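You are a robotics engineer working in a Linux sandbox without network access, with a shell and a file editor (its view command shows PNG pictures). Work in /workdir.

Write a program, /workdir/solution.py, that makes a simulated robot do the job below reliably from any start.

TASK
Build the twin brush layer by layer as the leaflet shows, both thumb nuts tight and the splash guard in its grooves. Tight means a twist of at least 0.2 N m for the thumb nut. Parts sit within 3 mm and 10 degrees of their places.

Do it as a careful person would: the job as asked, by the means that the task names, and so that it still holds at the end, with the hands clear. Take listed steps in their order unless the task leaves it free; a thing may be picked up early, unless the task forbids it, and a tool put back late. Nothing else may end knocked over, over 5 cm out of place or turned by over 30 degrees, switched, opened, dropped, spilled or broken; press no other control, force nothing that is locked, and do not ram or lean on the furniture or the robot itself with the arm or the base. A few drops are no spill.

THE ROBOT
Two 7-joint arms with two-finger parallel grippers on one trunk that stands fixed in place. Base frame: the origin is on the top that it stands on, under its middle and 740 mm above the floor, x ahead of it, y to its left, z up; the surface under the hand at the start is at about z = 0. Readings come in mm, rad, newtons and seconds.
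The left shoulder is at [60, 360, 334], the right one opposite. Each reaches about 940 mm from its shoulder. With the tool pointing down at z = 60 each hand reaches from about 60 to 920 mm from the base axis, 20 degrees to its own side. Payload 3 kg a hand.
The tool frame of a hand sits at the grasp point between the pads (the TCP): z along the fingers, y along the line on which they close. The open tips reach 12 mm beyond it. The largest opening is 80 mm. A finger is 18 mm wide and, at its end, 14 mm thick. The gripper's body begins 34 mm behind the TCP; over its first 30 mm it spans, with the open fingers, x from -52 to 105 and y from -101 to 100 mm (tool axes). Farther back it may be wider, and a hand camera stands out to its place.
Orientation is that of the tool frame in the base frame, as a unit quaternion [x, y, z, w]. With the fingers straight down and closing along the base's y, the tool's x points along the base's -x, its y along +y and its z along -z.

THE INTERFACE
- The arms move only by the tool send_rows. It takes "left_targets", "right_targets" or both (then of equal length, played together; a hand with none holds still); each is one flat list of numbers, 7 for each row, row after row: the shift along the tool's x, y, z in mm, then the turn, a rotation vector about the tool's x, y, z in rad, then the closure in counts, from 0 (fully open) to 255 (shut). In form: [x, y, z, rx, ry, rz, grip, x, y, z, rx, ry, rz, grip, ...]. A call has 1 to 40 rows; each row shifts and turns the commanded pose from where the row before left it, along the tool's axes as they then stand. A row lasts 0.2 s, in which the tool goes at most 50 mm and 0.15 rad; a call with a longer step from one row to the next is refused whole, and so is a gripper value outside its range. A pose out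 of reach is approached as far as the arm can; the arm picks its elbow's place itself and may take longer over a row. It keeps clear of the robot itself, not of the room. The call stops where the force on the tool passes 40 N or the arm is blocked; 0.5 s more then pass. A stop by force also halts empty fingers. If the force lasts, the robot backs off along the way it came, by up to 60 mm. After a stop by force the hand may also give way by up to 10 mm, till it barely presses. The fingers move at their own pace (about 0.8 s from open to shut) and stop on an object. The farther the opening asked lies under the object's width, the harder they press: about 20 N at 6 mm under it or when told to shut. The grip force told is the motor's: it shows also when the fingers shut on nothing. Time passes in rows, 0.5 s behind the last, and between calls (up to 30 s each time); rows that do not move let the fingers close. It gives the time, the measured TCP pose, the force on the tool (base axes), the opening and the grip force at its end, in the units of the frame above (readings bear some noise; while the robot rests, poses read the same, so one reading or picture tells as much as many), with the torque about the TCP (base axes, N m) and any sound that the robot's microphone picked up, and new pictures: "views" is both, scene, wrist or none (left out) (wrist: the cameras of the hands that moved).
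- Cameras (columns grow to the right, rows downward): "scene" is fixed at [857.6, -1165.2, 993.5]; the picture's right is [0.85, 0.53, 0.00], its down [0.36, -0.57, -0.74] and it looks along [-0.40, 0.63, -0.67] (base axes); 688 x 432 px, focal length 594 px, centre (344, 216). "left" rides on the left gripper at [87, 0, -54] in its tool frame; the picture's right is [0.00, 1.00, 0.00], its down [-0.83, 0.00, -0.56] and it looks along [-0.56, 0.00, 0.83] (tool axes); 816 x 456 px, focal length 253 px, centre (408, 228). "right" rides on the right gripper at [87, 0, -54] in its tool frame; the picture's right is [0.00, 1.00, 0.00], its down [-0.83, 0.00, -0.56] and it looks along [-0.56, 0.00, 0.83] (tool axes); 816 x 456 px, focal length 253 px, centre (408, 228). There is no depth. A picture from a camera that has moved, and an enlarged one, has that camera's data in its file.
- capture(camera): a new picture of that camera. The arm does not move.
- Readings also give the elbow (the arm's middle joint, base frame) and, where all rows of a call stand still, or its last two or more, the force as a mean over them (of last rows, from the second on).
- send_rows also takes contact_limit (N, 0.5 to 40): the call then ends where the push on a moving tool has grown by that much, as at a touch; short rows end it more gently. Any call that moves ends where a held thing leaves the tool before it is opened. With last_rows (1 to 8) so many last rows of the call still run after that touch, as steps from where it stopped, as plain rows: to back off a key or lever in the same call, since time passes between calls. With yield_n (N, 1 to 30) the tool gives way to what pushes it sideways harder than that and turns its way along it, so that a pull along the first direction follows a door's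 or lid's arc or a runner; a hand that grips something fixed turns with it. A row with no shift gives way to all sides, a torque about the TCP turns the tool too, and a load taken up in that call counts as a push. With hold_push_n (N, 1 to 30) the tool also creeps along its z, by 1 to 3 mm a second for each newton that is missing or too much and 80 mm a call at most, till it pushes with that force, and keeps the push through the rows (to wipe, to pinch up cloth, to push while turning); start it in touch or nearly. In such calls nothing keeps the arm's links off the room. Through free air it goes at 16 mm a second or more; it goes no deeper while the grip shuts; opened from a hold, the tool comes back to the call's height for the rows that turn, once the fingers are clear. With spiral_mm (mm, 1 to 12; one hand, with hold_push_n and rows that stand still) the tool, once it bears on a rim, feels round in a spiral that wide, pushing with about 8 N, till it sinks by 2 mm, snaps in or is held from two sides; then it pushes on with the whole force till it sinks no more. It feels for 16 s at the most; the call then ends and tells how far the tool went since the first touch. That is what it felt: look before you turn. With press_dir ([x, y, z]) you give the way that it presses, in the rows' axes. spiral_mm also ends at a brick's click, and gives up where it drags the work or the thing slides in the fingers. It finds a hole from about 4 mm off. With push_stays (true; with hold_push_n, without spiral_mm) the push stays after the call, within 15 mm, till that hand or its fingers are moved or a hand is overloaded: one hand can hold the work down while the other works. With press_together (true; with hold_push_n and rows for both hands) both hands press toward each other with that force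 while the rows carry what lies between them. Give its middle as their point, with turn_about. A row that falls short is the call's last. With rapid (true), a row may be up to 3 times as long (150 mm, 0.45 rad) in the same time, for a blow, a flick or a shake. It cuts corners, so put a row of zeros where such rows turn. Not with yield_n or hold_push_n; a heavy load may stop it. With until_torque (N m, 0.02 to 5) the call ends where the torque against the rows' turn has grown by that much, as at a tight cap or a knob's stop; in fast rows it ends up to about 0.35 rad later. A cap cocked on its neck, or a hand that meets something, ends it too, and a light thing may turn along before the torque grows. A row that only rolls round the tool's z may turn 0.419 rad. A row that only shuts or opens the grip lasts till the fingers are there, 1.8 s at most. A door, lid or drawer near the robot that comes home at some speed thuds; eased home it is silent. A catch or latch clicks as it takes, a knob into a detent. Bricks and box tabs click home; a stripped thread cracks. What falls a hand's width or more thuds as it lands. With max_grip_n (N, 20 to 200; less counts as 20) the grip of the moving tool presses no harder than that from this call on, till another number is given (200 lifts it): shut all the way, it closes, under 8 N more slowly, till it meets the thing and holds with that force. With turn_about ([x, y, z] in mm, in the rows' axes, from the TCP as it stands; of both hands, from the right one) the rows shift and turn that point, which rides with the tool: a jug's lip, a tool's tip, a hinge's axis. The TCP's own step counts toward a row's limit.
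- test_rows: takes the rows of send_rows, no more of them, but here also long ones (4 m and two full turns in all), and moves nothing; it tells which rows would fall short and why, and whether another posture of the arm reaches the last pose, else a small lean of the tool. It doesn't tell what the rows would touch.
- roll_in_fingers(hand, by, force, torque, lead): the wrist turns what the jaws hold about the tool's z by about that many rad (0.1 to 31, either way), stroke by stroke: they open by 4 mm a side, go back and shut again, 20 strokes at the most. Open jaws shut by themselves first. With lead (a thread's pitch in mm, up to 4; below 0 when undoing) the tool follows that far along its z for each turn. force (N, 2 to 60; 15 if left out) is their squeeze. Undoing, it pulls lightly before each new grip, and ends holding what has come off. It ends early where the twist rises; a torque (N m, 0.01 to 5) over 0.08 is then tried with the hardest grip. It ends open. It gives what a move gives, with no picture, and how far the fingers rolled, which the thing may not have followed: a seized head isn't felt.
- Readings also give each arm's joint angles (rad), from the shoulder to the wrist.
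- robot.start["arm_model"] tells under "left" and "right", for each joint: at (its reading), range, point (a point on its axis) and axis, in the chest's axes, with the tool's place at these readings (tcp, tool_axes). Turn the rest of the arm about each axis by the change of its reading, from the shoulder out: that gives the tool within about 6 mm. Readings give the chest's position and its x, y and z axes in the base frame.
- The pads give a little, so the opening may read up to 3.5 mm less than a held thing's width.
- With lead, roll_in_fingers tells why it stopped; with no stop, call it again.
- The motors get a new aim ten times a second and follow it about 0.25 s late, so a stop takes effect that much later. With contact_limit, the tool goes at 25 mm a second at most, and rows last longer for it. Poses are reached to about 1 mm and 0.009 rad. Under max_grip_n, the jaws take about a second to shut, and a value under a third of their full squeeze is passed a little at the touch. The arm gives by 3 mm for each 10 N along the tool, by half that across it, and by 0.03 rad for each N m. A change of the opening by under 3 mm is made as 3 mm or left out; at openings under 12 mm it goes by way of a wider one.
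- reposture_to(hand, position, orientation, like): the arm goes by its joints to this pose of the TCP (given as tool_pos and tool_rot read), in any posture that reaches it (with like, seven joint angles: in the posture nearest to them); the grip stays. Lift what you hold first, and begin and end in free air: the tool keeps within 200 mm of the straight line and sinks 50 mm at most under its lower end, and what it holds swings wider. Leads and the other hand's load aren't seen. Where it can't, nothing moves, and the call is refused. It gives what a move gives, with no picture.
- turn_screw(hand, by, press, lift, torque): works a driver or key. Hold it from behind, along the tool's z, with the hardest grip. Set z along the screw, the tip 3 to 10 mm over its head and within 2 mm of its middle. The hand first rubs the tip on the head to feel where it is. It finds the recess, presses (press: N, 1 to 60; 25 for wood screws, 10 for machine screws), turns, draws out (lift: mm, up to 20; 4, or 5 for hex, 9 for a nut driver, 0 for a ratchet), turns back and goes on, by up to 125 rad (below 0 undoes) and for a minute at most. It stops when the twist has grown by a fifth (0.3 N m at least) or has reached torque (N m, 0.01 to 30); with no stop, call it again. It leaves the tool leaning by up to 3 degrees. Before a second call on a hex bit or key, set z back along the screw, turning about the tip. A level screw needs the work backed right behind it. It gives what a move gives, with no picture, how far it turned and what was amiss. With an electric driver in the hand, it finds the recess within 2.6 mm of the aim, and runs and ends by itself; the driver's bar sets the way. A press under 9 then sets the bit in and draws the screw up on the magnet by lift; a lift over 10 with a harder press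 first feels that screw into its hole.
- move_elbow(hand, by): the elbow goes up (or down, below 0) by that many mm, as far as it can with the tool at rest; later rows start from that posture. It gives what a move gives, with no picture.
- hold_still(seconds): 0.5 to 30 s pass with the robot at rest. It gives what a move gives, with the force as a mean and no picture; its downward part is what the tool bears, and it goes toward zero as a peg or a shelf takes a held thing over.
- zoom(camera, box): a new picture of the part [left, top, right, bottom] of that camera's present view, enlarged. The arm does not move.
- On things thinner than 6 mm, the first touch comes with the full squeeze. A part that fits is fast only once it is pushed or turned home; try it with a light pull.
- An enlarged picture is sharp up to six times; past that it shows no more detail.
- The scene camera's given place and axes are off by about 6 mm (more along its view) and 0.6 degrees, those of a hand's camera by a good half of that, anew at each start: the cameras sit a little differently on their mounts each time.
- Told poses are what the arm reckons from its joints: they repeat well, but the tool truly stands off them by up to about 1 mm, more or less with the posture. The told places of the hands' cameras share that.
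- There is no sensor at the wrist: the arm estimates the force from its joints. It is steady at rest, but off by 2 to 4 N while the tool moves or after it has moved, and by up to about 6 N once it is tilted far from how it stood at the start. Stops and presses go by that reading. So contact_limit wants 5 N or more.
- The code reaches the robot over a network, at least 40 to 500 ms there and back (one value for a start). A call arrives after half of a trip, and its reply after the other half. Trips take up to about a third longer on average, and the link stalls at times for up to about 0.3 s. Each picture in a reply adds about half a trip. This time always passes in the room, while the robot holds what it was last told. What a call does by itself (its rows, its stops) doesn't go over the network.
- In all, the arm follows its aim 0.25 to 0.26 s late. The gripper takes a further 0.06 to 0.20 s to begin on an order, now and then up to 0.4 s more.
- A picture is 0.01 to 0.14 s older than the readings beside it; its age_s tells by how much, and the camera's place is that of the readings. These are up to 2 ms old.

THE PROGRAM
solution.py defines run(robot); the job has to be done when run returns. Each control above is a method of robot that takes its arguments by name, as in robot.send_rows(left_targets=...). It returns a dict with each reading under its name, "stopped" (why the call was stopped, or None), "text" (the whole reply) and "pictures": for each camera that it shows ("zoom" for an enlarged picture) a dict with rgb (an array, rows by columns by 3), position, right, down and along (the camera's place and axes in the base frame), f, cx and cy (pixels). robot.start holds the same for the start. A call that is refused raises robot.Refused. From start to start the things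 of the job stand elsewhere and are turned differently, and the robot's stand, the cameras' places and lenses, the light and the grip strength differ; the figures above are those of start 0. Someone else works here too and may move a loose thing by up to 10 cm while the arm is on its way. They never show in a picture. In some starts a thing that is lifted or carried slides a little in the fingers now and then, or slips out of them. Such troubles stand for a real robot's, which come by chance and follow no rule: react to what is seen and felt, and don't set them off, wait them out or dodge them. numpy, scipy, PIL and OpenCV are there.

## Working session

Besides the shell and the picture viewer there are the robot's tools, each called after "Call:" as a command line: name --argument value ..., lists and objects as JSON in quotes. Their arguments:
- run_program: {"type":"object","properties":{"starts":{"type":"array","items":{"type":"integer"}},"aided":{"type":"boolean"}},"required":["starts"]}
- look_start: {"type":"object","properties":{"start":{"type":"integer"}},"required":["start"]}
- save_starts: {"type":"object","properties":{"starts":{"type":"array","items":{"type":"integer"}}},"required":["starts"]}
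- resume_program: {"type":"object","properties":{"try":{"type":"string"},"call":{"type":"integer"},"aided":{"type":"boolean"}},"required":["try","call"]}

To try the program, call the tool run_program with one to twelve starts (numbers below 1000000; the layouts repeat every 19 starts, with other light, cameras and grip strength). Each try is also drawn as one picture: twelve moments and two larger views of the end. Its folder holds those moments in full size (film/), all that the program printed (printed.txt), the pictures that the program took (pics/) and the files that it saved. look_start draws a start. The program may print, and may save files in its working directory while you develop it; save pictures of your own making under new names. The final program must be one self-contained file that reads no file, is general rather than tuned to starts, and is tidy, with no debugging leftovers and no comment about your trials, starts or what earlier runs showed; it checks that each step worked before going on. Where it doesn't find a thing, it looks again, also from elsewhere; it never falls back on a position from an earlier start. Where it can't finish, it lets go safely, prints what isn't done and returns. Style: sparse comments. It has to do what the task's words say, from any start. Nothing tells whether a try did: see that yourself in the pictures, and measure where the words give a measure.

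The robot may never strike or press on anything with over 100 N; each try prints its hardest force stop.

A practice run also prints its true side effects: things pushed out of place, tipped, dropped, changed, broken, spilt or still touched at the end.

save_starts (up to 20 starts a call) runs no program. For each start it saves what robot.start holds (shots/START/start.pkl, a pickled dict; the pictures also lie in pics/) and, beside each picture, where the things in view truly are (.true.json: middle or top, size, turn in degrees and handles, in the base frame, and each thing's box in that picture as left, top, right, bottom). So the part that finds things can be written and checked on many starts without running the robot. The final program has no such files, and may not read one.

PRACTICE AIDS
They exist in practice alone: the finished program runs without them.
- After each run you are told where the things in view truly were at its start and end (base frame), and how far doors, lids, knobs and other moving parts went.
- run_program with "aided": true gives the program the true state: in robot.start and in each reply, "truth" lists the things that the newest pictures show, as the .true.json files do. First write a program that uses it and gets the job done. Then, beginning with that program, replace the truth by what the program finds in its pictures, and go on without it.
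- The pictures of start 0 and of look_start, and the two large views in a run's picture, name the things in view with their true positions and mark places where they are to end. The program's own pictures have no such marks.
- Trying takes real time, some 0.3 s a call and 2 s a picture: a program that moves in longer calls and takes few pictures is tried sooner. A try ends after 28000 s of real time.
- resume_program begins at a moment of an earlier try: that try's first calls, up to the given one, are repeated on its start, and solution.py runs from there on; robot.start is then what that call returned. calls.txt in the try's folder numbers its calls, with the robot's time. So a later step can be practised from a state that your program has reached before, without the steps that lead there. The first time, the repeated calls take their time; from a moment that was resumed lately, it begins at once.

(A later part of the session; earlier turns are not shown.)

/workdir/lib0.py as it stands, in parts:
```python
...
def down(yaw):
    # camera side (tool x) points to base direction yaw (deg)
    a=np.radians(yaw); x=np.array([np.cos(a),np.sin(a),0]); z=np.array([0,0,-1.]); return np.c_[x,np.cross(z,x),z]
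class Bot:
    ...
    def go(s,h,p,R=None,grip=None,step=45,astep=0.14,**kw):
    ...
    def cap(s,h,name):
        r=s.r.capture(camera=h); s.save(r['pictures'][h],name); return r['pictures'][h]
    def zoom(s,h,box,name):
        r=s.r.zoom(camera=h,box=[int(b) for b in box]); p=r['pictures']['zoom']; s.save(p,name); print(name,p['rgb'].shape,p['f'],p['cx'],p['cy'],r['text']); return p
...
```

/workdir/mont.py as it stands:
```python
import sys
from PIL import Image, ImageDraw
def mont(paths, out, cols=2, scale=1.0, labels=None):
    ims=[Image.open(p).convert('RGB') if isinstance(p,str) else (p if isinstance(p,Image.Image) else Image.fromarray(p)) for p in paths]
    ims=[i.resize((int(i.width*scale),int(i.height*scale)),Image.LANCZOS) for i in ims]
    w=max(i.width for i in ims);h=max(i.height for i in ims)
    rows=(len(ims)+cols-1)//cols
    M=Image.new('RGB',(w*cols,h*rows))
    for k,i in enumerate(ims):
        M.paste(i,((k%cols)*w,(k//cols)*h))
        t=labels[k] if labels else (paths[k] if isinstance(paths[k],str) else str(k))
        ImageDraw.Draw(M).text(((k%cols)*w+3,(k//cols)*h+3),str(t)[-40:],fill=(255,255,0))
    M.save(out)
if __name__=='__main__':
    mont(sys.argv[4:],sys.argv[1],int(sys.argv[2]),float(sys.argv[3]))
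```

View /workdir/v/a.png

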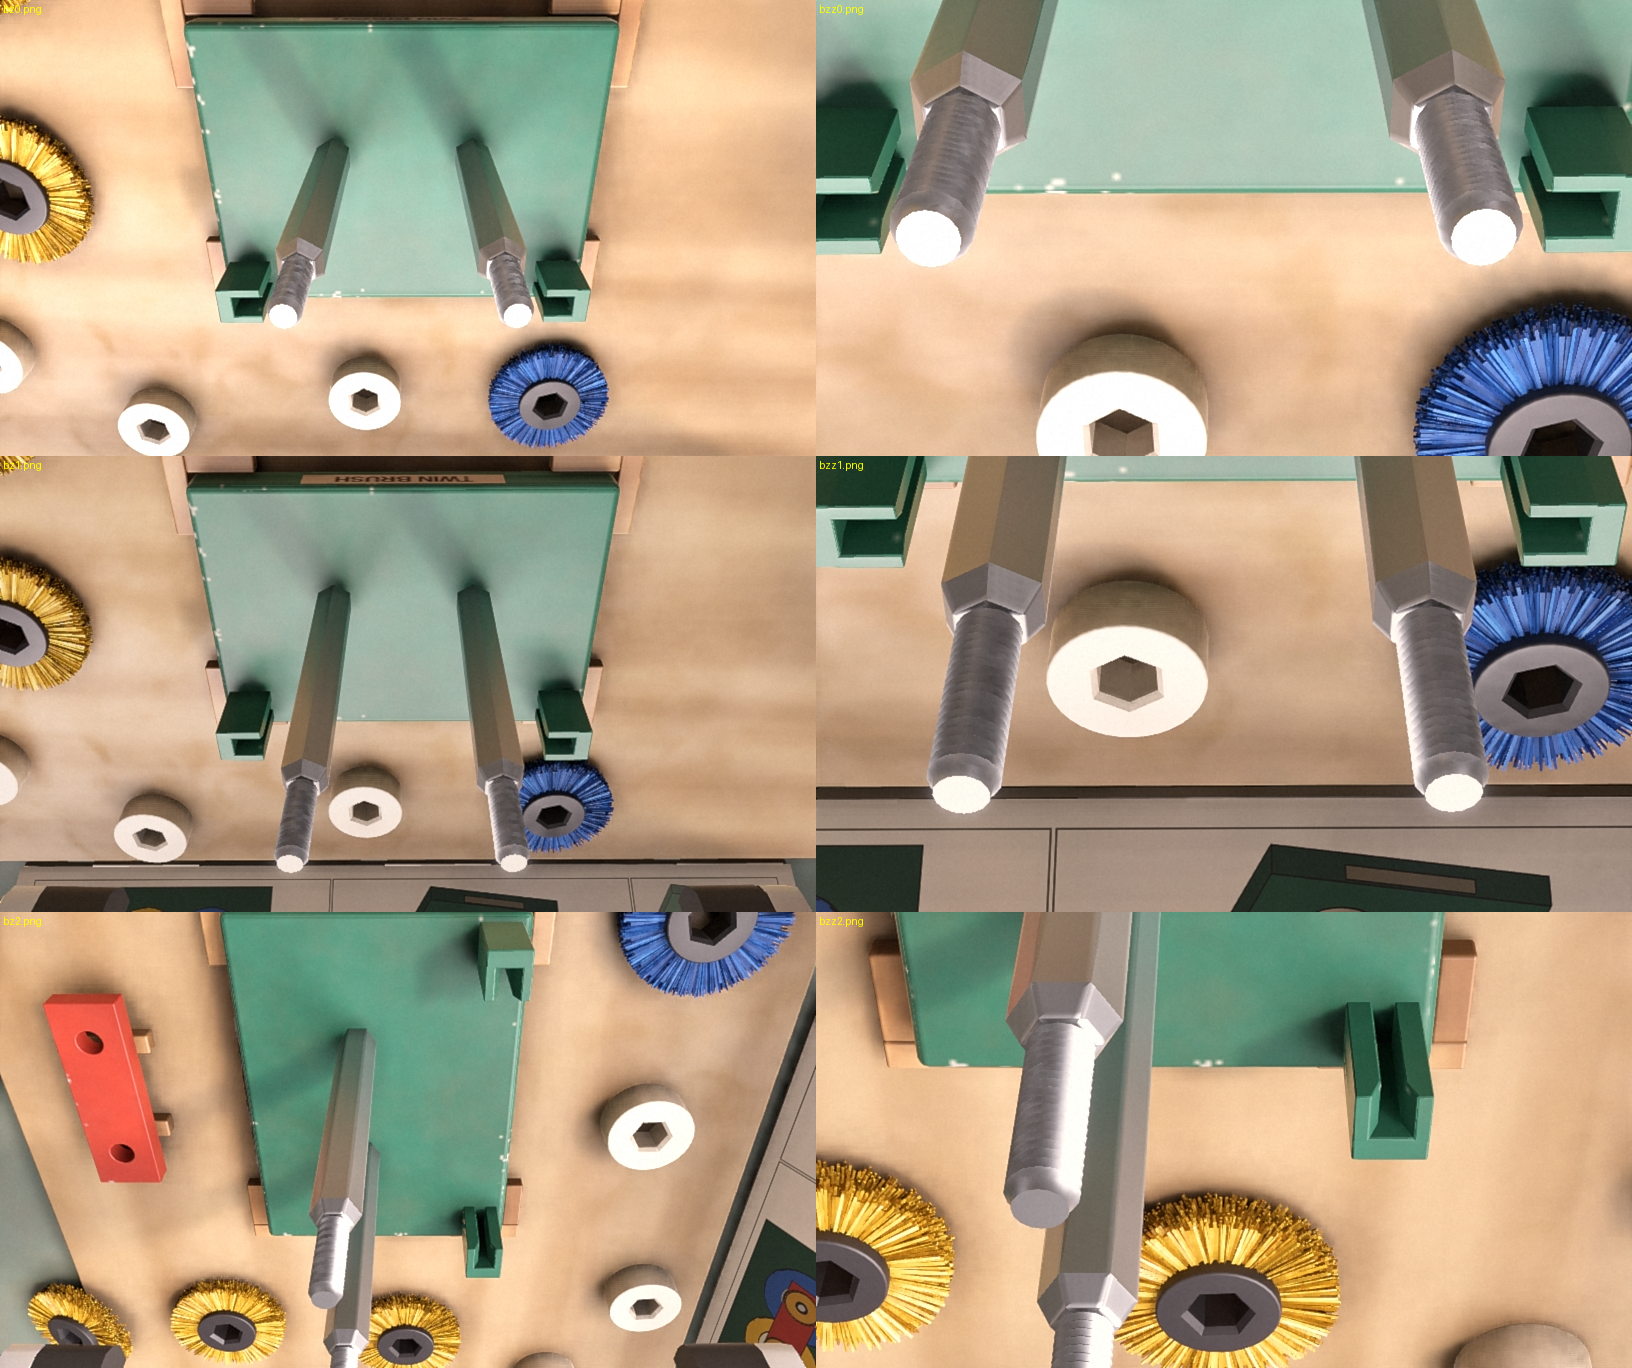

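View /workdir/v/b.png

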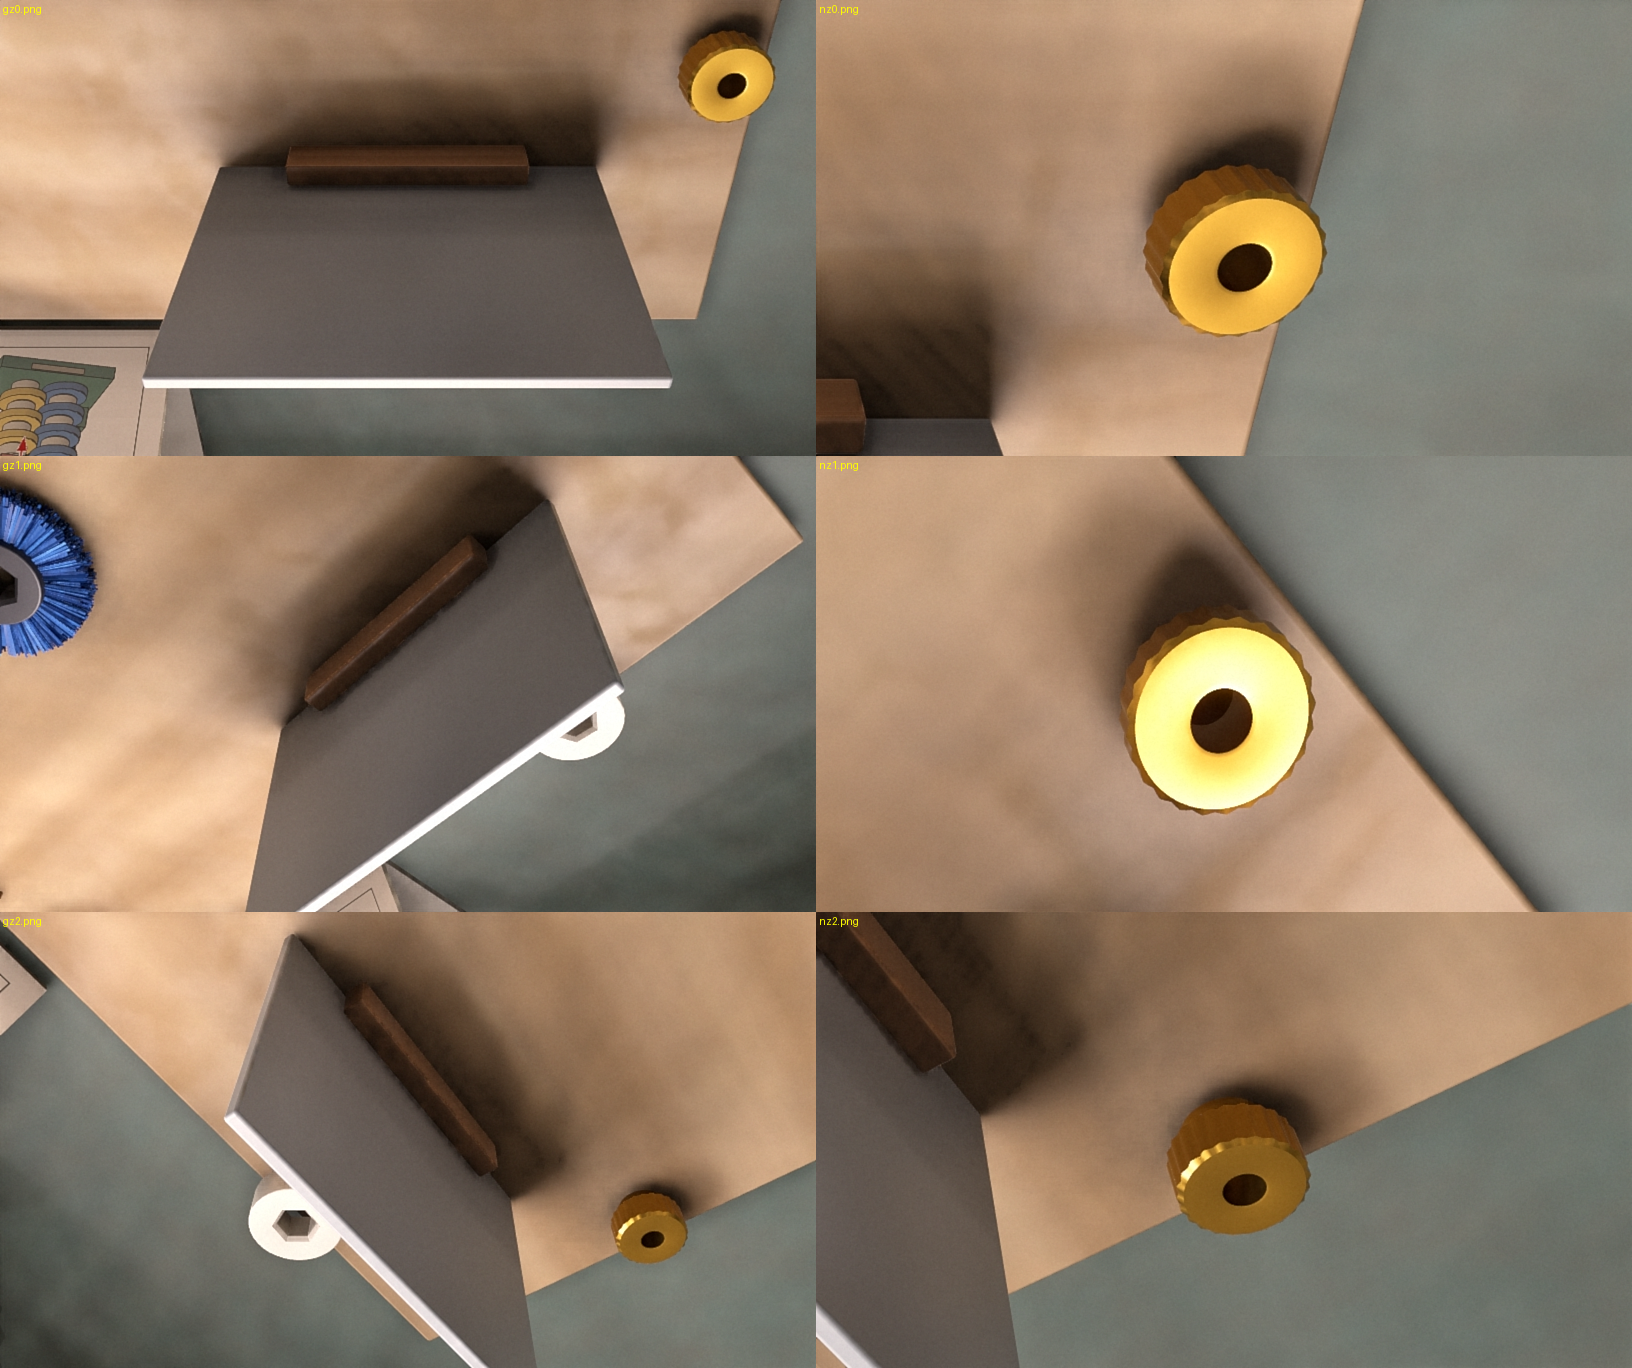

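```bash
cd /workdir; cat > tri.py <<'E'
import pickle,numpy as np
def L(n,run='runs/005_start2'): return pickle.load(open(f'{run}/{n}.pkl','rb'))
def ray(p,uv):
    d=p['along']+p['right']*(uv[0]-p['cx'])/p['f']+p['down']*(uv[1]-p['cy'])/p['f']; return p['position'],d/np.linalg.norm(d)
def tri(obs):
    A=np.zeros((3,3));b=np.zeros(3);rs=[ray(L(n) if isinstance(n,str) else n,uv) for n,uv in obs]
    for o,d in rs: M=np.eye(3)-np.outer(d,d);A+=M;b+=M@o
    X=np.linalg.solve(A,b); return X,[round(float(np.linalg.norm(np.cross(X-o,d))),2) for o,d in rs]
def onz(n,uv,z):
    o,d=ray(L(n) if isinstance(n,str) else n,uv); return o+d*(z-o[2])/d[2]
def uv(X): return np.array([(X[0]-X[1])/2**.5,(X[0]+X[1])/2**.5,X[2]]).round(1)
if __name__=='__main__':
    for name,o in dict(tipR=[('bzz0',(113,238)),('bzz1',(146,338))],tipL=[('bzz0',(668,237)),('bzz1',(638,337))],
      shR=[('bzz0',(161,50)),('bzz1',(176,107))],shL=[('bzz0',(632,49)),('bzz1',(615,106))],
      footR=[('bz0',(333,136)),('bz1',(335,583-456))],footL=[('bz0',(473,135)),('bz1',(474,583-456))],
      postR=[('bz0',(220,322)),('bz1',(221,759-456))],postL=[('bz0',(589,321)),('bz1',(590,758-456))],
      cornR=[('bz0',(187,24)),('bz1',(189,492-456))],cornL=[('bz0',(618,23)),('bz1',(619,490-456))],
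      sp=[('bz0',(365,400)),('bz1',(365,811-456))],
      guardA=[('gz0',(144,383)),('gz2',(229,1115-912))],
      nut=[('nz0',(1245-816,267)),('nz1',(1222-816,720-456)),('nz2',(1245-816,1189-912))]).items():
        X,r=tri(o); print(name,X.round(1),uv(X),r)
    for n,q in [('l120460',(816-600,0)),]: pass
E
python3 tri.py; cd runs/005_start2; python3 ../../mont.py ../../v/a.png 2 1 b2.png b3.png g0.png g1.png film/05*.png film/11*.png
```

```text
tipR [ 449.  -268.9  148.5] [507.6 127.4 148.5] [0.09, 0.09]
tipL [ 412.1 -232.2  148.6] [455.6 127.3 148.6] [0.11, 0.11]
shR [ 443.4 -273.2  120.7] [506.7 120.4 120.7] [0.47, 0.47]
shL [ 407.2 -237.2  120.8] [455.7 120.2 120.8] [0.48, 0.48]
footR [ 443.6 -273.9   27.3] [507.3 120.   27.3] [0.23, 0.23]
footL [ 406.5 -237.9   28.7] [455.7 119.3  28.7] [0.04, 0.04]
postR [ 522.8 -260.8   52.2] [554.1 185.2  52.2] [0.2, 0.2]
postL [ 419.2 -157.9   52.5] [408.1 184.7  52.5] [0.12, 0.12]
cornR [ 449.6 -332.8   32.3] [553.2  82.6  32.3] [0.08, 0.08]
cornL [ 347.7 -231.3   31.4] [409.4  82.3  31.4] [0.31, 0.31]
sp [ 527.4 -180.4   24.4] [500.5 245.3  24.4] [0.04, 0.04]
guardA [329.  -10.8 114.2] [240.3 225.  114.2] [0.34, 0.34]
nut [186.5  73.5  34.1] [ 79.9 183.8  34.1] [0.25, 0.44, 0.61]
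```

View /workdir/v/a.png

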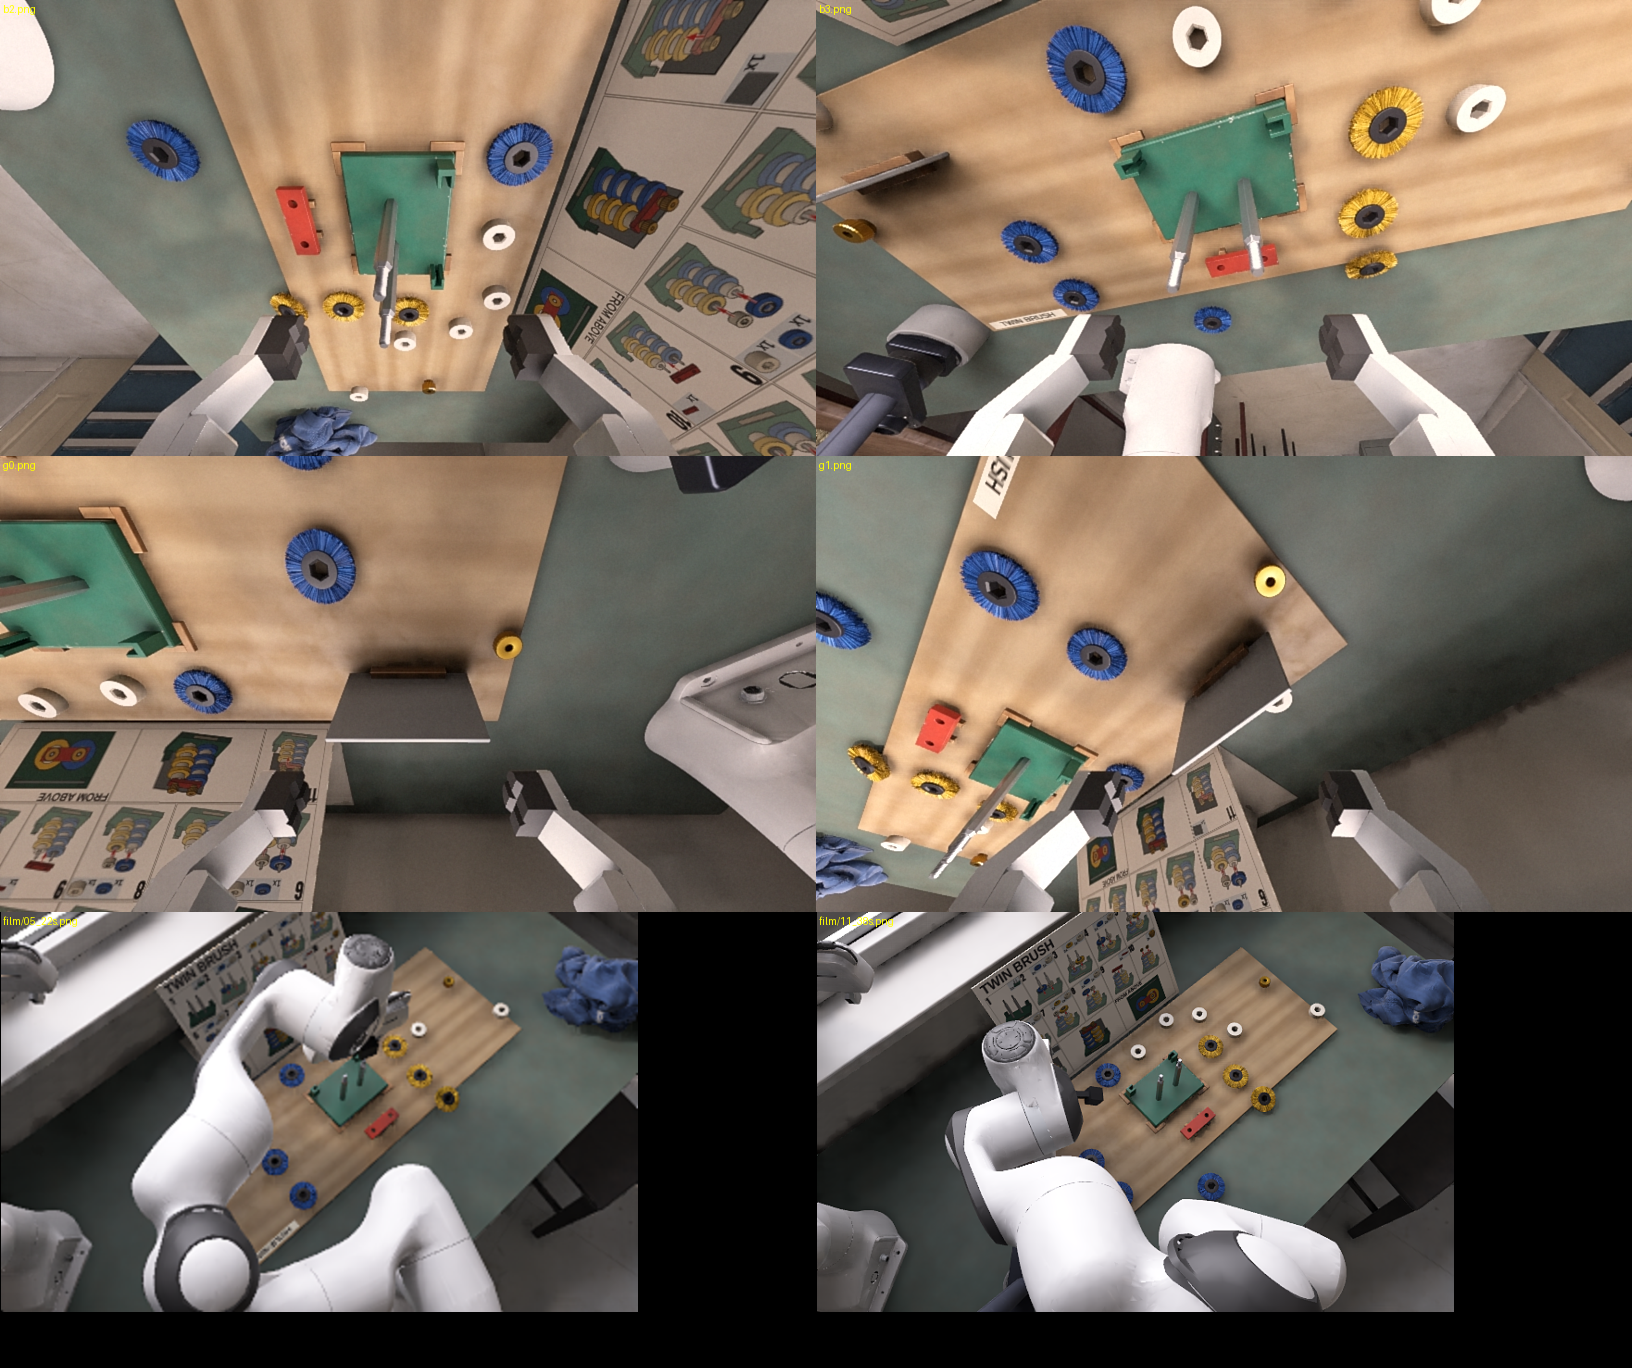

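```bash
cd /workdir; cat lib0.py > solution.py; cat >> solution.py <<'E'
def run(robot):
    b=Bot(robot)
    b.go('left',[400,300,400])
    b.go('right',[430,-252,220],down(225))
    def rows(r,**kw):
        b.st=robot.send_rows(right_targets=[float(x) for q in r for x in q],**kw); s=b.st
        print(np.array(r)[:, :6].sum(0).round(3),len(r),'t',s['time'],s['right_tool_pos'],s['right_tool_rot'],s['right_opening'],s['right_ft_force'],s['right_torque'],s['stopped'])
    for i in range(3): rows([[0]*7])
    for i in range(6): rows([[0,0,0.3,0,0,0,0]])
    for i in range(6): rows([[0.3,0,0,0,0,0,0]])
    for i in range(3): rows([[-1,0,0,0,0,0,0]])
    for i in range(3):
        rows([[0,0,-40,0,0,0,0]]*2); rows([[0,0,40,0,0,0,0]]*2)
    for i in range(4): rows([[0,0,0,0,0.004,0,0]])
    for i in range(4): rows([[0,0,0,0,0,0.004,0]])
    for g in (64,128,192,230,255,0): rows([[0]*6+[g]])
    print(b.st['text']); print(b.st.keys())
    r=robot.test_rows(right_targets=[0,0,100,0,0,0,0]); print(r)
    r=robot.test_rows(right_targets=[300,100,100,0,0,0,0, 0,0,0,0,0,3.,0]); print(r)
    r=robot.test_rows(right_targets=[0,0,-50,0,0,0,0, 0,0,0,0,0,4.5,0]); print(r)
    r=robot.reposture_to(hand='right',position=[300,-100,250],orientation=[0,1,0,0]); print(r['text'])
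    r=robot.hold_still(seconds=1); print(r['text'])
    r=robot.capture(camera='right'); p=r['pictures']['right']; print({k:v for k,v in p.items() if k!='rgb'}, r.keys())
    r=robot.zoom(camera='right',box=[300,100,360,160]); p=r['pictures']['zoom']; print({k:v for k,v in p.items() if k!='rgb'}, r.keys(),p['rgb'].shape)
E
```

```text
(no output)
```

Call:
run_program --starts '[2]' --aided true

```text
start 2: the program ran to its end; ended at 41 s after 47 calls; force stops 0; side effects: none; picture: runs/006_start2/film.png
truly, at the start (base frame, mm): blue brush ring middle [190.0, -160.0, 16.0], turned -111.0 degrees; spacer middle [596.0, -405.0, 16.0], turned -45.0 degrees; yellow brush ring middle [477.0, -407.0, 16.0], turned -34.0 degrees; spacer middle [525.0, -181.0, 16.0], turned -103.0 degrees; blue brush ring middle [463.0, -115.0, 16.0], turned -118.0 degrees; spacer middle [612.0, -243.0, 16.0], turned -39.0 degrees; yellow brush ring middle [550.0, -349.0, 16.0], turned -162.0 degrees; spacer middle [315.0, 95.0, 16.0], turned -20.0 degrees; blue brush ring middle [221.0, -353.0, 7.0], turned -112.0 degrees; spacer middle [633.0, -322.0, 16.0], turned 23.0 degrees; yellow brush ring middle [425.0, -468.0, 15.0], turned -140.0 degrees; spacer middle [40.0, -208.0, 7.0], turned -115.0 degrees; blue brush ring middle [257.0, -95.0, 16.0], turned -166.0 degrees; spacer middle [660.0, -604.0, 16.0], turned -58.0 degrees; bridge bar middle [357.0, -322.0, 21.0], turned -45.0 degrees; splash guard middle [283.0, 35.0, 59.0], turned -45.0 degrees
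truly, at the end (base frame, mm): blue brush ring middle [190.0, -160.0, 16.0], turned -111.0 degrees; spacer middle [596.0, -405.0, 16.0], turned -45.0 degrees; yellow brush ring middle [477.0, -407.0, 16.0], turned -34.0 degrees; spacer middle [525.0, -181.0, 16.0], turned -103.0 degrees; blue brush ring middle [463.0, -115.0, 16.0], turned -118.0 degrees; spacer middle [612.0, -243.0, 16.0], turned -39.0 degrees; yellow brush ring middle [550.0, -349.0, 16.0], turned -162.0 degrees; spacer middle [315.0, 95.0, 16.0], turned -20.0 degrees; blue brush ring middle [221.0, -353.0, 7.0], turned -112.0 degrees; spacer middle [633.0, -322.0, 16.0], turned 23.0 degrees; yellow brush ring middle [425.0, -468.0, 15.0], turned -140.0 degrees; blue brush ring middle [257.0, -95.0, 16.0], turned -166.0 degrees; spacer middle [660.0, -604.0, 16.0], turned -58.0 degrees; bridge bar middle [357.0, -322.0, 21.0], turned -45.0 degrees; splash guard middle [283.0, 35.0, 59.0], turned -45.0 degrees; thumb nut middle [185.0, 76.0, 18.0], turned -140.0 degrees
e': [34.0, 35.0, 14.0], 'yaw': -58.0, 'tilt': 0, 'foot_top_z': [9.0, 23.0]}, {'name': 'bridge bar', 'centre': [357.0, -322.0, 21.0], 'size': [84.0, 26.0, 9.0], 'yaw': -45.0, 'tilt': 0, 'foot_top_z': [16.0, 25.0]}, {'name': 'splash guard', 'centre': [283.0, 35.0, 59.0], 'size': [131.0, 4.0, 100.0], 'yaw': -45.0, 'tilt': 0, 'foot_top_z': [9.0, 109.0]}], 'pictures': {}}
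time: 39.3
left_tool_pos: [399.5, 300.1, 399.3]
left_tool_rot: [0.0, 1.0, 0.0, 0.0]
left_ft_force: [-0.5, 0.5, -0.2]
left_torque: [-0.01, -0.05, -0.08]
left_opening: 80.0
left_finger_force: 0.1
left_joint angles: [0.379, -0.693, -0.166, 2.525, -0.108, 1.302, 0.279]
left_elbow: [-63.9, 424.0, 629.0]
right_tool_pos: [299.6, -99.7, 249.6]
right_tool_rot: [0.002, 1.0, 0.0, 0.0]
right_ft_force: [1.9, 0.9, -1.8]
right_torque: [0.16, 0.16, 0.19]
right_opening: 79.6
right_finger_force: 0.0
right_joint angles: [-0.089, -0.775, 0.941, 2.742, 0.71, 1.049, 0.286]
right_elbow: [-120.1, -277.1, 594.1]
chest position: [-0.0, 0.1, 334.1]
chest axes: [[1.0, 0.0, 0.0], [0.0, 1.0, 0.0], [0.0, 0.0, 1.0]]
time: 40.9
left_tool_pos: [399.6, 300.1, 399.4]
left_tool_rot: [0.0, 1.0, 0.0, 0.0]
left_ft_force: [-0.5, 0.5, -0.1]
left_mean force: [-0.38, 0.61, -0.11]
left_torque: [-0.02, -0.05, -0.07]
left_opening: 80.0
left_finger_force: 0.2
left_joint angles: [0.379, -0.693, -0.166, 2.525, -0.108, 1.302, 0.279]
left_elbow: [-63.9, 424.0, 629.0]
right_tool_pos: [299.8, -99.9, 249.6]
right_tool_rot: [0.001, 1.0, 0.001, 0.0]
right_ft_force: [2.0, 0.8, -1.6]
right_mean force: [1.96, 0.83, -1.52]
right_torque: [0.19, 0.16, 0.19]
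right_opening: 79.6
right_finger_force: 0.1
right_joint angles: [-0.089, -0.773, 0.939, 2.742, 0.71, 1.049, 0.283]
right_elbow: [-119.0, -277.0, 594.0]
chest position: [-0.0, 0.1, 334.1]
chest axes: [[1.0, 0.0, 0.0], [0.0, 1.0, 0.0], [0.0, 0.0, 1.0]]
{'position': array([ 213.8, -100.9,  303.5]), 'right': array([1.7e-03, 1.0e+00, 3.0e-04]), 'down': array([ 0.8276, -0.0017,  0.5613]), 'along': array([ 5.614e-01, -6.000e-04, -8.276e-01]), 'f': 253.3, 'cx': 408.0, 'cy': 228.0, 'age_s': 0.074} dict_keys(['stopped', 'text', 'taken', 'truth', 'pictures'])
{'position': array([ 213.8, -100.9,  303.5]), 'right': array([1.8e-03, 1.0e+00, 4.0e-04]), 'down': array([ 0.8276, -0.0017,  0.5614]), 'along': array([ 5.614e-01, -6.000e-04, -8.276e-01]), 'f': 1924.7, 'cx': 1000.8, 'cy': 972.8, 'age_s': 0.071} dict_keys(['stopped', 'text', '7.60 times; it has an f, cx and cy of its own', 'truth', 'pictures']) (456, 816, 3)
```

```bash
cd /workdir; cut -c1-700 runs/006*/printed.txt
```

```text
go left [400. 300. 400.] -> [399.1 300.5 399.1] aerr 0.28 None [0.379, -0.696, -0.168, 2.529, -0.106, 1.299, 0.276] [-1.1, 0.1, -0.5]
go right [ 430. -252.  220.] -> [ 429.  -251.9  219.5] aerr 0.43 None [-0.037, -0.33, 0.34, 2.728, 0.155, 0.735, -0.62] [0.5, 0.8, -1.5]
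[0 0 0 0 0 0] 1 t 4.9 [429.2, -252.3, 219.6] [-0.384, 0.924, 0.0, -0.001] 80.0 [0.6, 0.9, -1.1] [0.06, 0.0, 0.08] None
[0 0 0 0 0 0] 1 t 5.7 [429.3, -252.3, 219.6] [-0.384, 0.924, 0.0, -0.001] 80.0 [0.7, 0.9, -1.2] [0.05, 0.0, 0.08] None
[0 0 0 0 0 0] 1 t 6.5 [429.3, -252.3, 219.6] [-0.384, 0.924, 0.0, -0.001] 80.0 [0.5, 0.9, -1.0] [0.06, -0.01, 0.07] None
[0.  0.  0.3 0.  0.  0. ] 1 t 7.3 [429.3, -252.3, 219.6] [-0.384, 0.924, 0.0, -0.001] 80.0 [0.5, 0.9, -1.1] [0.07, -0.02, 0.07] None
[0.  0.  0.3 0.  0.  0. ] 1 t 8.0 [429.3, -252.3, 219.6] [-0.384, 0.924, 0.0, -0.001] 80.0 [0.6, 1.0, -1.1] [0.04, -0.01, 0.07] None
[0.  0.  0.3 0.  0.  0. ] 1 t 9.0 [429.3, -252.3, 219.6] [-0.384, 0.924, 0.0, -0.001] 80.0 [0.5, 0.9, -1.2] [0.06, -0.01, 0.07] None
[0.  0.  0.3 0.  0.  0. ] 1 t 9.8 [429.5, -252.3, 218.7] [-0.384, 0.924, 0.0, -0.001] 80.0 [0.7, 0.6, -0.9] [0.08, 0.02, 0.11] None
[0.  0.  0.3 0.  0.  0. ] 1 t 10.6 [429.5, -252.3, 218.8] [-0.384, 0.924, 0.0, -0.001] 80.0 [0.7, 0.6, -1.0] [0.09, 0.02, 0.13] None
[0.  0.  0.3 0.  0.  0. ] 1 t 11.4 [429.5, -252.3, 218.8] [-0.384, 0.924, 0.0, -0.001] 80.0 [0.6, 0.7, -0.7] [0.08, 0.0, 0.12] None
[0.3 0.  0.  0.  0.  0. ] 1 t 12.2 [429.5, -252.3, 218.8] [-0.384, 0.924, 0.0, -0.001] 80.0 [0.7, 0.7, -0.8] [0.09, 0.01, 0.11] None
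[0.3 0.  0.  0.  0.  0. ] 1 t 12.9 [429.5, -252.3, 218.8] [-0.384, 0.924, 0.0, -0.001] 80.0 [0.7, 0.6, -0.8] [0.1, 0.02, 0.12] None
[0.3 0.  0.  0.  0.  0. ] 1 t 13.7 [429.5, -252.3, 218.8] [-0.384, 0.924, 0.0, -0.001] 80.0 [0.5, 0.6, -0.9] [0.1, 0.0, 0.13] None
[0.3 0.  0.  0.  0.  0. ] 1 t 14.5 [428.8, -252.9, 218.6] [-0.384, 0.924, 0.0, -0.001] 80.0 [0.3, 0.4, -1.4] [0.14, 0.0, 0.09] None
[0.3 0.  0.  0.  0.  0. ] 1 t 15.2 [428.8, -252.9, 218.6] [-0.384, 0.924, 0.0, -0.001] 80.0 [0.3, 0.5, -1.4] [0.13, -0.01, 0.09] None
[0.3 0.  0.  0.  0.  0. ] 1 t 16.0 [428.8, -252.9, 218.6] [-0.384, 0.924, 0.0, -0.001] 80.0 [0.4, 0.5, -1.3] [0.13, 0.01, 0.09] None
[-1  0  0  0  0  0] 1 t 16.8 [428.8, -252.9, 218.6] [-0.384, 0.924, 0.0, -0.001] 80.0 [0.4, 0.4, -1.2] [0.14, 0.0, 0.09] None
[-1  0  0  0  0  0] 1 t 17.6 [429.7, -251.9, 218.7] [-0.384, 0.924, 0.0, -0.001] 80.0 [0.7, 1.6, -1.8] [0.03, 0.04, 0.06] None
[-1  0  0  0  0  0] 1 t 18.4 [430.5, -251.0, 218.4] [-0.384, 0.924, 0.0, -0.001] 80.0 [-0.1, 1.0, -2.1] [0.08, -0.05, 0.06] None
[  0   0 -80   0   0   0] 2 t 19.3 [430.5, -251.1, 298.8] [-0.383, 0.924, 0.0, 0.001] 80.0 [1.2, 0.9, -0.5] [-0.11, 0.03, -0.13] None
[ 0  0 80  0  0  0] 2 t 20.3 [430.7, -250.8, 218.0] [-0.383, 0.924, 0.0, -0.002] 80.0 [1.4, 0.0, 0.1] [0.04, 0.09, 0.0] None
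[  0   0 -80   0   0   0] 2 t 21.3 [430.4, -251.4, 298.4] [-0.384, 0.923, 0.0, 0.0] 80.0 [0.3, 1.1, -1.8] [0.14, -0.09, 0.07] None
[ 0  0 80  0  0  0] 2 t 22.3 [430.1, -251.0, 219.1] [-0.384, 0.924, 0.0, -0.001] 80.0 [1.3, 0.3, 1.1] [0.09, -0.2, -0.08] None
[  0   0 -80   0   0   0] 2 t 23.2 [429.8, -251.5, 298.4] [-0.384, 0.924, 0.0, 0.0] 80.0 [1.3, 0.4, -2.9] [-0.1, -0.02, 0.21] None
[ 0  0 80  0  0  0] 2 t 24.2 [430.1, -251.0, 218.4] [-0.384, 0.924, 0.0, -0.001] 80.0 [1.7, 0.0, 0.5] [0.09, 0.2, 0.09] None
[0.    0.    0.    0.    0.004 0.   ] 1 t 25.0 [430.7, -250.8, 218.4] [-0.384, 0.924, 0.0, -0.001] 80.0 [2.1, -0.4, -0.3] [0.14, 0.21, 0.1] None
[0.    0.    0.    0.    0.004 0.   ] 1 t 25.8 [430.8, -250.8, 218.3] [-0.384, 0.923, -0.002, -0.006] 80.0 [1.7, -0.3, -0.3] [0.14, 0.14, 0.07] None
[0.    0.    0.    0.    0.004 0.   ] 1 t 26.6 [430.7, -250.8, 218.4] [-0.384, 0.923, -0.002, -0.005] 80.0 [1.7, -0.1, -0.5] [0.13, 0.16, 0.06] None
[0.    0.    0.    0.    0.004 0.   ] 1 t 27.4 [430.7, -250.8, 218.4] [-0.384, 0.923, -0.002, -0.005] 80.0 [1.7, 0.0, -0.6] [0.13, 0.15, 0.06] None
[0.    0.    0.    0.    0.    0.004] 1 t 28.1 [430.1, -250.7, 218.2] [-0.381, 0.925, -0.004, -0.009] 80.0 [1.0, 0.6, -0.9] [0.09, -0.01, 0.03] None
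[0.    0.    0.    0.    0.    0.004] 1 t 28.9 [430.1, -250.7, 218.3] [-0.381, 0.925, -0.004, -0.008] 80.0 [1.7, 0.8, -0.9] [0.05, 0.05, 0.03] None
[0.    0.    0.    0.    0.    0.004] 1 t 29.7 [430.1, -250.7, 218.2] [-0.377, 0.926, -0.004, -0.008] 80.0 [1.3, -0.3, -0.8] [0.12, 0.03, 0.05] None
[0.    0.    0.    0.    0.    0.004] 1 t 30.4 [430.1, -250.7, 218.2] [-0.377, 0.926, -0.004, -0.008] 80.0 [1.3, -0.4, -0.7] [0.14, 0.05, 0.05] None
[0 0 0 0 0 0] 1 t 31.4 [430.1, -250.7, 218.2] [-0.377, 0.926, -0.004, -0.008] 60.0 [1.3, -0.4, -0.7] [0.13, 0.05, 0.07] None
[0 0 0 0 0 0] 1 t 32.6 [430.1, -250.6, 218.1] [-0.377, 0.926, -0.004, -0.008] 40.0 [1.2, -0.4, -0.7] [0.13, 0.04, 0.06] None
[0 0 0 0 0 0] 1 t 33.6 [430.1, -250.6, 218.1] [-0.377, 0.926, -0.004, -0.008] 20.0 [1.4, -0.5, -0.8] [0.14, 0.06, 0.05] None
[0 0 0 0 0 0] 1 t 34.6 [431.1, -250.9, 218.2] [-0.377, 0.926, -0.004, -0.008] 8.0 [1.6, -0.4, -0.7] [0.12, 0.15, 0.07] None
[0 0 0 0 0 0] 1 t 35.6 [431.0, -250.9, 218.2] [-0.377, 0.926, -0.004, -0.008] 0.0 [1.6, -0.4, -0.7] [0.12, 0.13, 0.06] None
[0 0 0 0 0 0] 1 t 37.1 [431.0, -250.9, 218.1] [-0.377, 0.926, -0.004, -0.008] 79.6 [1.6, -0.3, -0.6] [0.11, 0.14, 0.06] None
time: 37.1
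left_tool_pos: [399.6, 300.1, 399.4]
left_tool_rot: [0.0, 1.0, 0.0, 0.0]
left_ft_force: [-0.4, 0.6, -0.1]
left_mean force: [-0.38, 0.62, -0.11]
left_torque: [-0.03, -0.04, -0.07]
left_opening: 80.0
left_finger_force: 0.0
left_joint angles: [0.379, -0.693, -0.166, 2.525, -0.108, 1.302, 0.279]
left_elbow: [-63.9, 424.0, 629.0]
right_tool_pos: [431.0, -250.9, 218.1]
right_tool_rot: [-0.377, 0.926, -0.004, -0.008]
right_ft_force: [1.6, -0.3, -0.6]
right_mean force: [1.69, -0.33, -0.61]
right_torque: [0.11, 0.14, 0.06]
right_opening: 79.6
right_finger_force: 0.1
right_joint angles: [-0.058, -0.316, 0.365, 2.716, 0.15, 0.744, -0.595]
right_elbow: [37.1, -328.9, 658.0]
right joints allow a turn about the tool's z of: [3.316, -3.316]
chest position: [-0.0, 0.1, 334.1]
chest axes: [[1.0, 0.0, 0.0], [0.0, 1.0, 0.0], [0.0, 0.0, 1.0]]
dict_keys(['stopped', 'text', 'time', 'left_tool_pos', 'left_tool_rot', 'left_ft_force', 'left_mean force', 'left_torque', 'left_opening', 'left_finger_force', 'left_joint angles', 'left_elbow', 'right_tool_pos', 'right_tool_rot', 'right_ft_force', 'right_mean force', 'right_torque', 'right_opening', 'right_finger_force', 'right_joint angles', 'right_elbow', "right joints allow a turn about the tool's z of", 'chest position', 'chest axes', 'truth', 'pictures'])
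{'stopped': None, 'text': 'every row is in reach', 'every row is in reach': '', 'truth': [{'name': 'blue brush ring', 'centre': [190.0, -160.0, 16.0], 'size': [57.0, 58.0, 14.0], 'yaw': -111.0, 'tilt': 0, 'foot_top_z': [9.0, 23.0]}, {'name': 'spacer', 'centre': [596.0, -405.0, 16.0], 'size': [34.0, 35.0, 14.0], 'yaw': -45.0, 'tilt': 0, 'foot_top_z': [9.0, 23.0]}, {'name': 'yellow brush ring', 'centre': [477.0, -407.0, 16.0], 'size': [57.0, 58.0, 14.0], 'yaw': -34.0, 'tilt': 0, 'foot_top_z': [9.0, 23.0]}, {'name': 'spacer', 'centre': [525.0, -181.0, 16.0], 'size': [34.0, 35.0, 14.0], 'yaw': -103.0, 'tilt': 0, 'foot_top_z': [9.0, 23.0]}, {'name': 'blue brush ring', 'centre': [463.0, -115.0, 16
{'stopped': None, 'text': "right hand would fall short: row 1, 2 (row 1: the arm would meet the robot's body; short by 190.0 mm and 0.0 rad; no clear posture reaches the last pose from here)", 'right hand would fall short': "row 1, 2 (row 1: the arm would meet the robot's body; short by 190.0 mm and 0.0 rad; no clear posture reaches the last pose from here)", 'truth': [{'name': 'blue brush ring', 'centre': [190.0, -160.0, 16.0], 'size': [57.0, 58.0, 14.0], 'yaw': -111.0, 'tilt': 0, 'foot_top_z': [9.0, 23.0]}, {'name': 'spacer', 'centre': [596.0, -405.0, 16.0], 'size': [34.0, 35.0, 14.0], 'yaw': -45.0, 'tilt': 0, 'foot_top_z': [9.0, 23.0]}, {'name': 'yellow brush ring', 'centre': [477.0, -407
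{'stopped': None, 'text': "right hand would fall short: row 2 (row 2: the arm would meet the robot's body; short by 0.0 mm and 1.152 rad; another posture of the arm reaches the last pose)", 'right hand would fall short': "row 2 (row 2: the arm would meet the robot's body; short by 0.0 mm and 1.152 rad; another posture of the arm reaches the last pose)", 'truth': [{'name': 'blue brush ring', 'centre': [190.0, -160.0, 16.0], 'size': [57.0, 58.0, 14.0], 'yaw': -111.0, 'tilt': 0, 'foot_top_z': [9.0, 23.0]}, {'name': 'spacer', 'centre': [596.0, -405.0, 16.0], 'size': [34.0, 35.0, 14.0], 'yaw': -45.0, 'tilt': 0, 'foot_top_z': [9.0, 23.0]}, {'name': 'yellow brush ring', 'centre': [477.0, -407.0, 16
time: 39.3
left_tool_pos: [399.5, 300.1, 399.3]
left_tool_rot: [0.0, 1.0, 0.0, 0.0]
left_ft_force: [-0.5, 0.5, -0.2]
left_torque: [-0.01, -0.05, -0.08]
left_opening: 80.0
left_finger_force: 0.1
left_joint angles: [0.379, -0.693, -0.166, 2.525, -0.108, 1.302, 0.279]
left_elbow: [-63.9, 424.0, 629.0]
right_tool_pos: [299.6, -99.7, 249.6]
right_tool_rot: [0.002, 1.0, 0.0, 0.0]
right_ft_force: [1.9, 0.9, -1.8]
right_torque: [0.16, 0.16, 0.19]
right_opening: 79.6
right_finger_force: 0.0
right_joint angles: [-0.089, -0.775, 0.941, 2.742, 0.71, 1.049, 0.286]
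right_elbow: [-120.1, -277.1, 594.1]
chest position: [-0.0, 0.1, 334.1]
chest axes: [[1.0, 0.0, 0.0], [0.0, 1.0, 0.0], [0.0, 0.0, 1.0]]
time: 40.9
left_tool_pos: [399.6, 300.1, 399.4]
left_tool_rot: [0.0, 1.0, 0.0, 0.0]
left_ft_force: [-0.5, 0.5, -0.1]
left_mean force: [-0.38, 0.61, -0.11]
left_torque: [-0.02, -0.05, -0.07]
left_opening: 80.0
left_finger_force: 0.2
left_joint angles: [0.379, -0.693, -0.166, 2.525, -0.108, 1.302, 0.279]
left_elbow: [-63.9, 424.0, 629.0]
right_tool_pos: [299.8, -99.9, 249.6]
right_tool_rot: [0.001, 1.0, 0.001, 0.0]
right_ft_force: [2.0, 0.8, -1.6]
right_mean force: [1.96, 0.83, -1.52]
right_torque: [0.19, 0.16, 0.19]
right_opening: 79.6
right_finger_force: 0.1
right_joint angles: [-0.089, -0.773, 0.939, 2.742, 0.71, 1.049, 0.283]
right_elbow: [-119.0, -277.0, 594.0]
chest position: [-0.0, 0.1, 334.1]
chest axes: [[1.0, 0.0, 0.0], [0.0, 1.0, 0.0], [0.0, 0.0, 1.0]]
{'position': array([ 213.8, -100.9,  303.5]), 'right': array([1.7e-03, 1.0e+00, 3.0e-04]), 'down': array([ 0.8276, -0.0017,  0.5613]), 'along': array([ 5.614e-01, -6.000e-04, -8.276e-01]), 'f': 253.3, 'cx': 408.0, 'cy': 228.0, 'age_s': 0.074} dict_keys(['stopped', 'text', 'taken', 'truth', 'pictures'])
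{'position': array([ 213.8, -100.9,  303.5]), 'right': array([1.8e-03, 1.0e+00, 4.0e-04]), 'down': array([ 0.8276, -0.0017,  0.5614]), 'along': array([ 5.614e-01, -6.000e-04, -8.276e-01]), 'f': 1924.7, 'cx': 1000.8, 'cy': 972.8, 'age_s': 0.071} dict_keys(['stopped', 'text', '7.60 times; it has an f, cx and cy of its own', 'truth', 'pictures']) (456, 816, 3)
```

```bash
cd /workdir; python3 mont.py v/a.png 2 1.2 runs/004_start2/a2.png runs/004_start2/a0.png runs/005_start2/a2.png shots/4/pics/000_left.png shots/17/pics/000_scene.png runs/005_start2/film/11*.png
```

```text
(no output)
```

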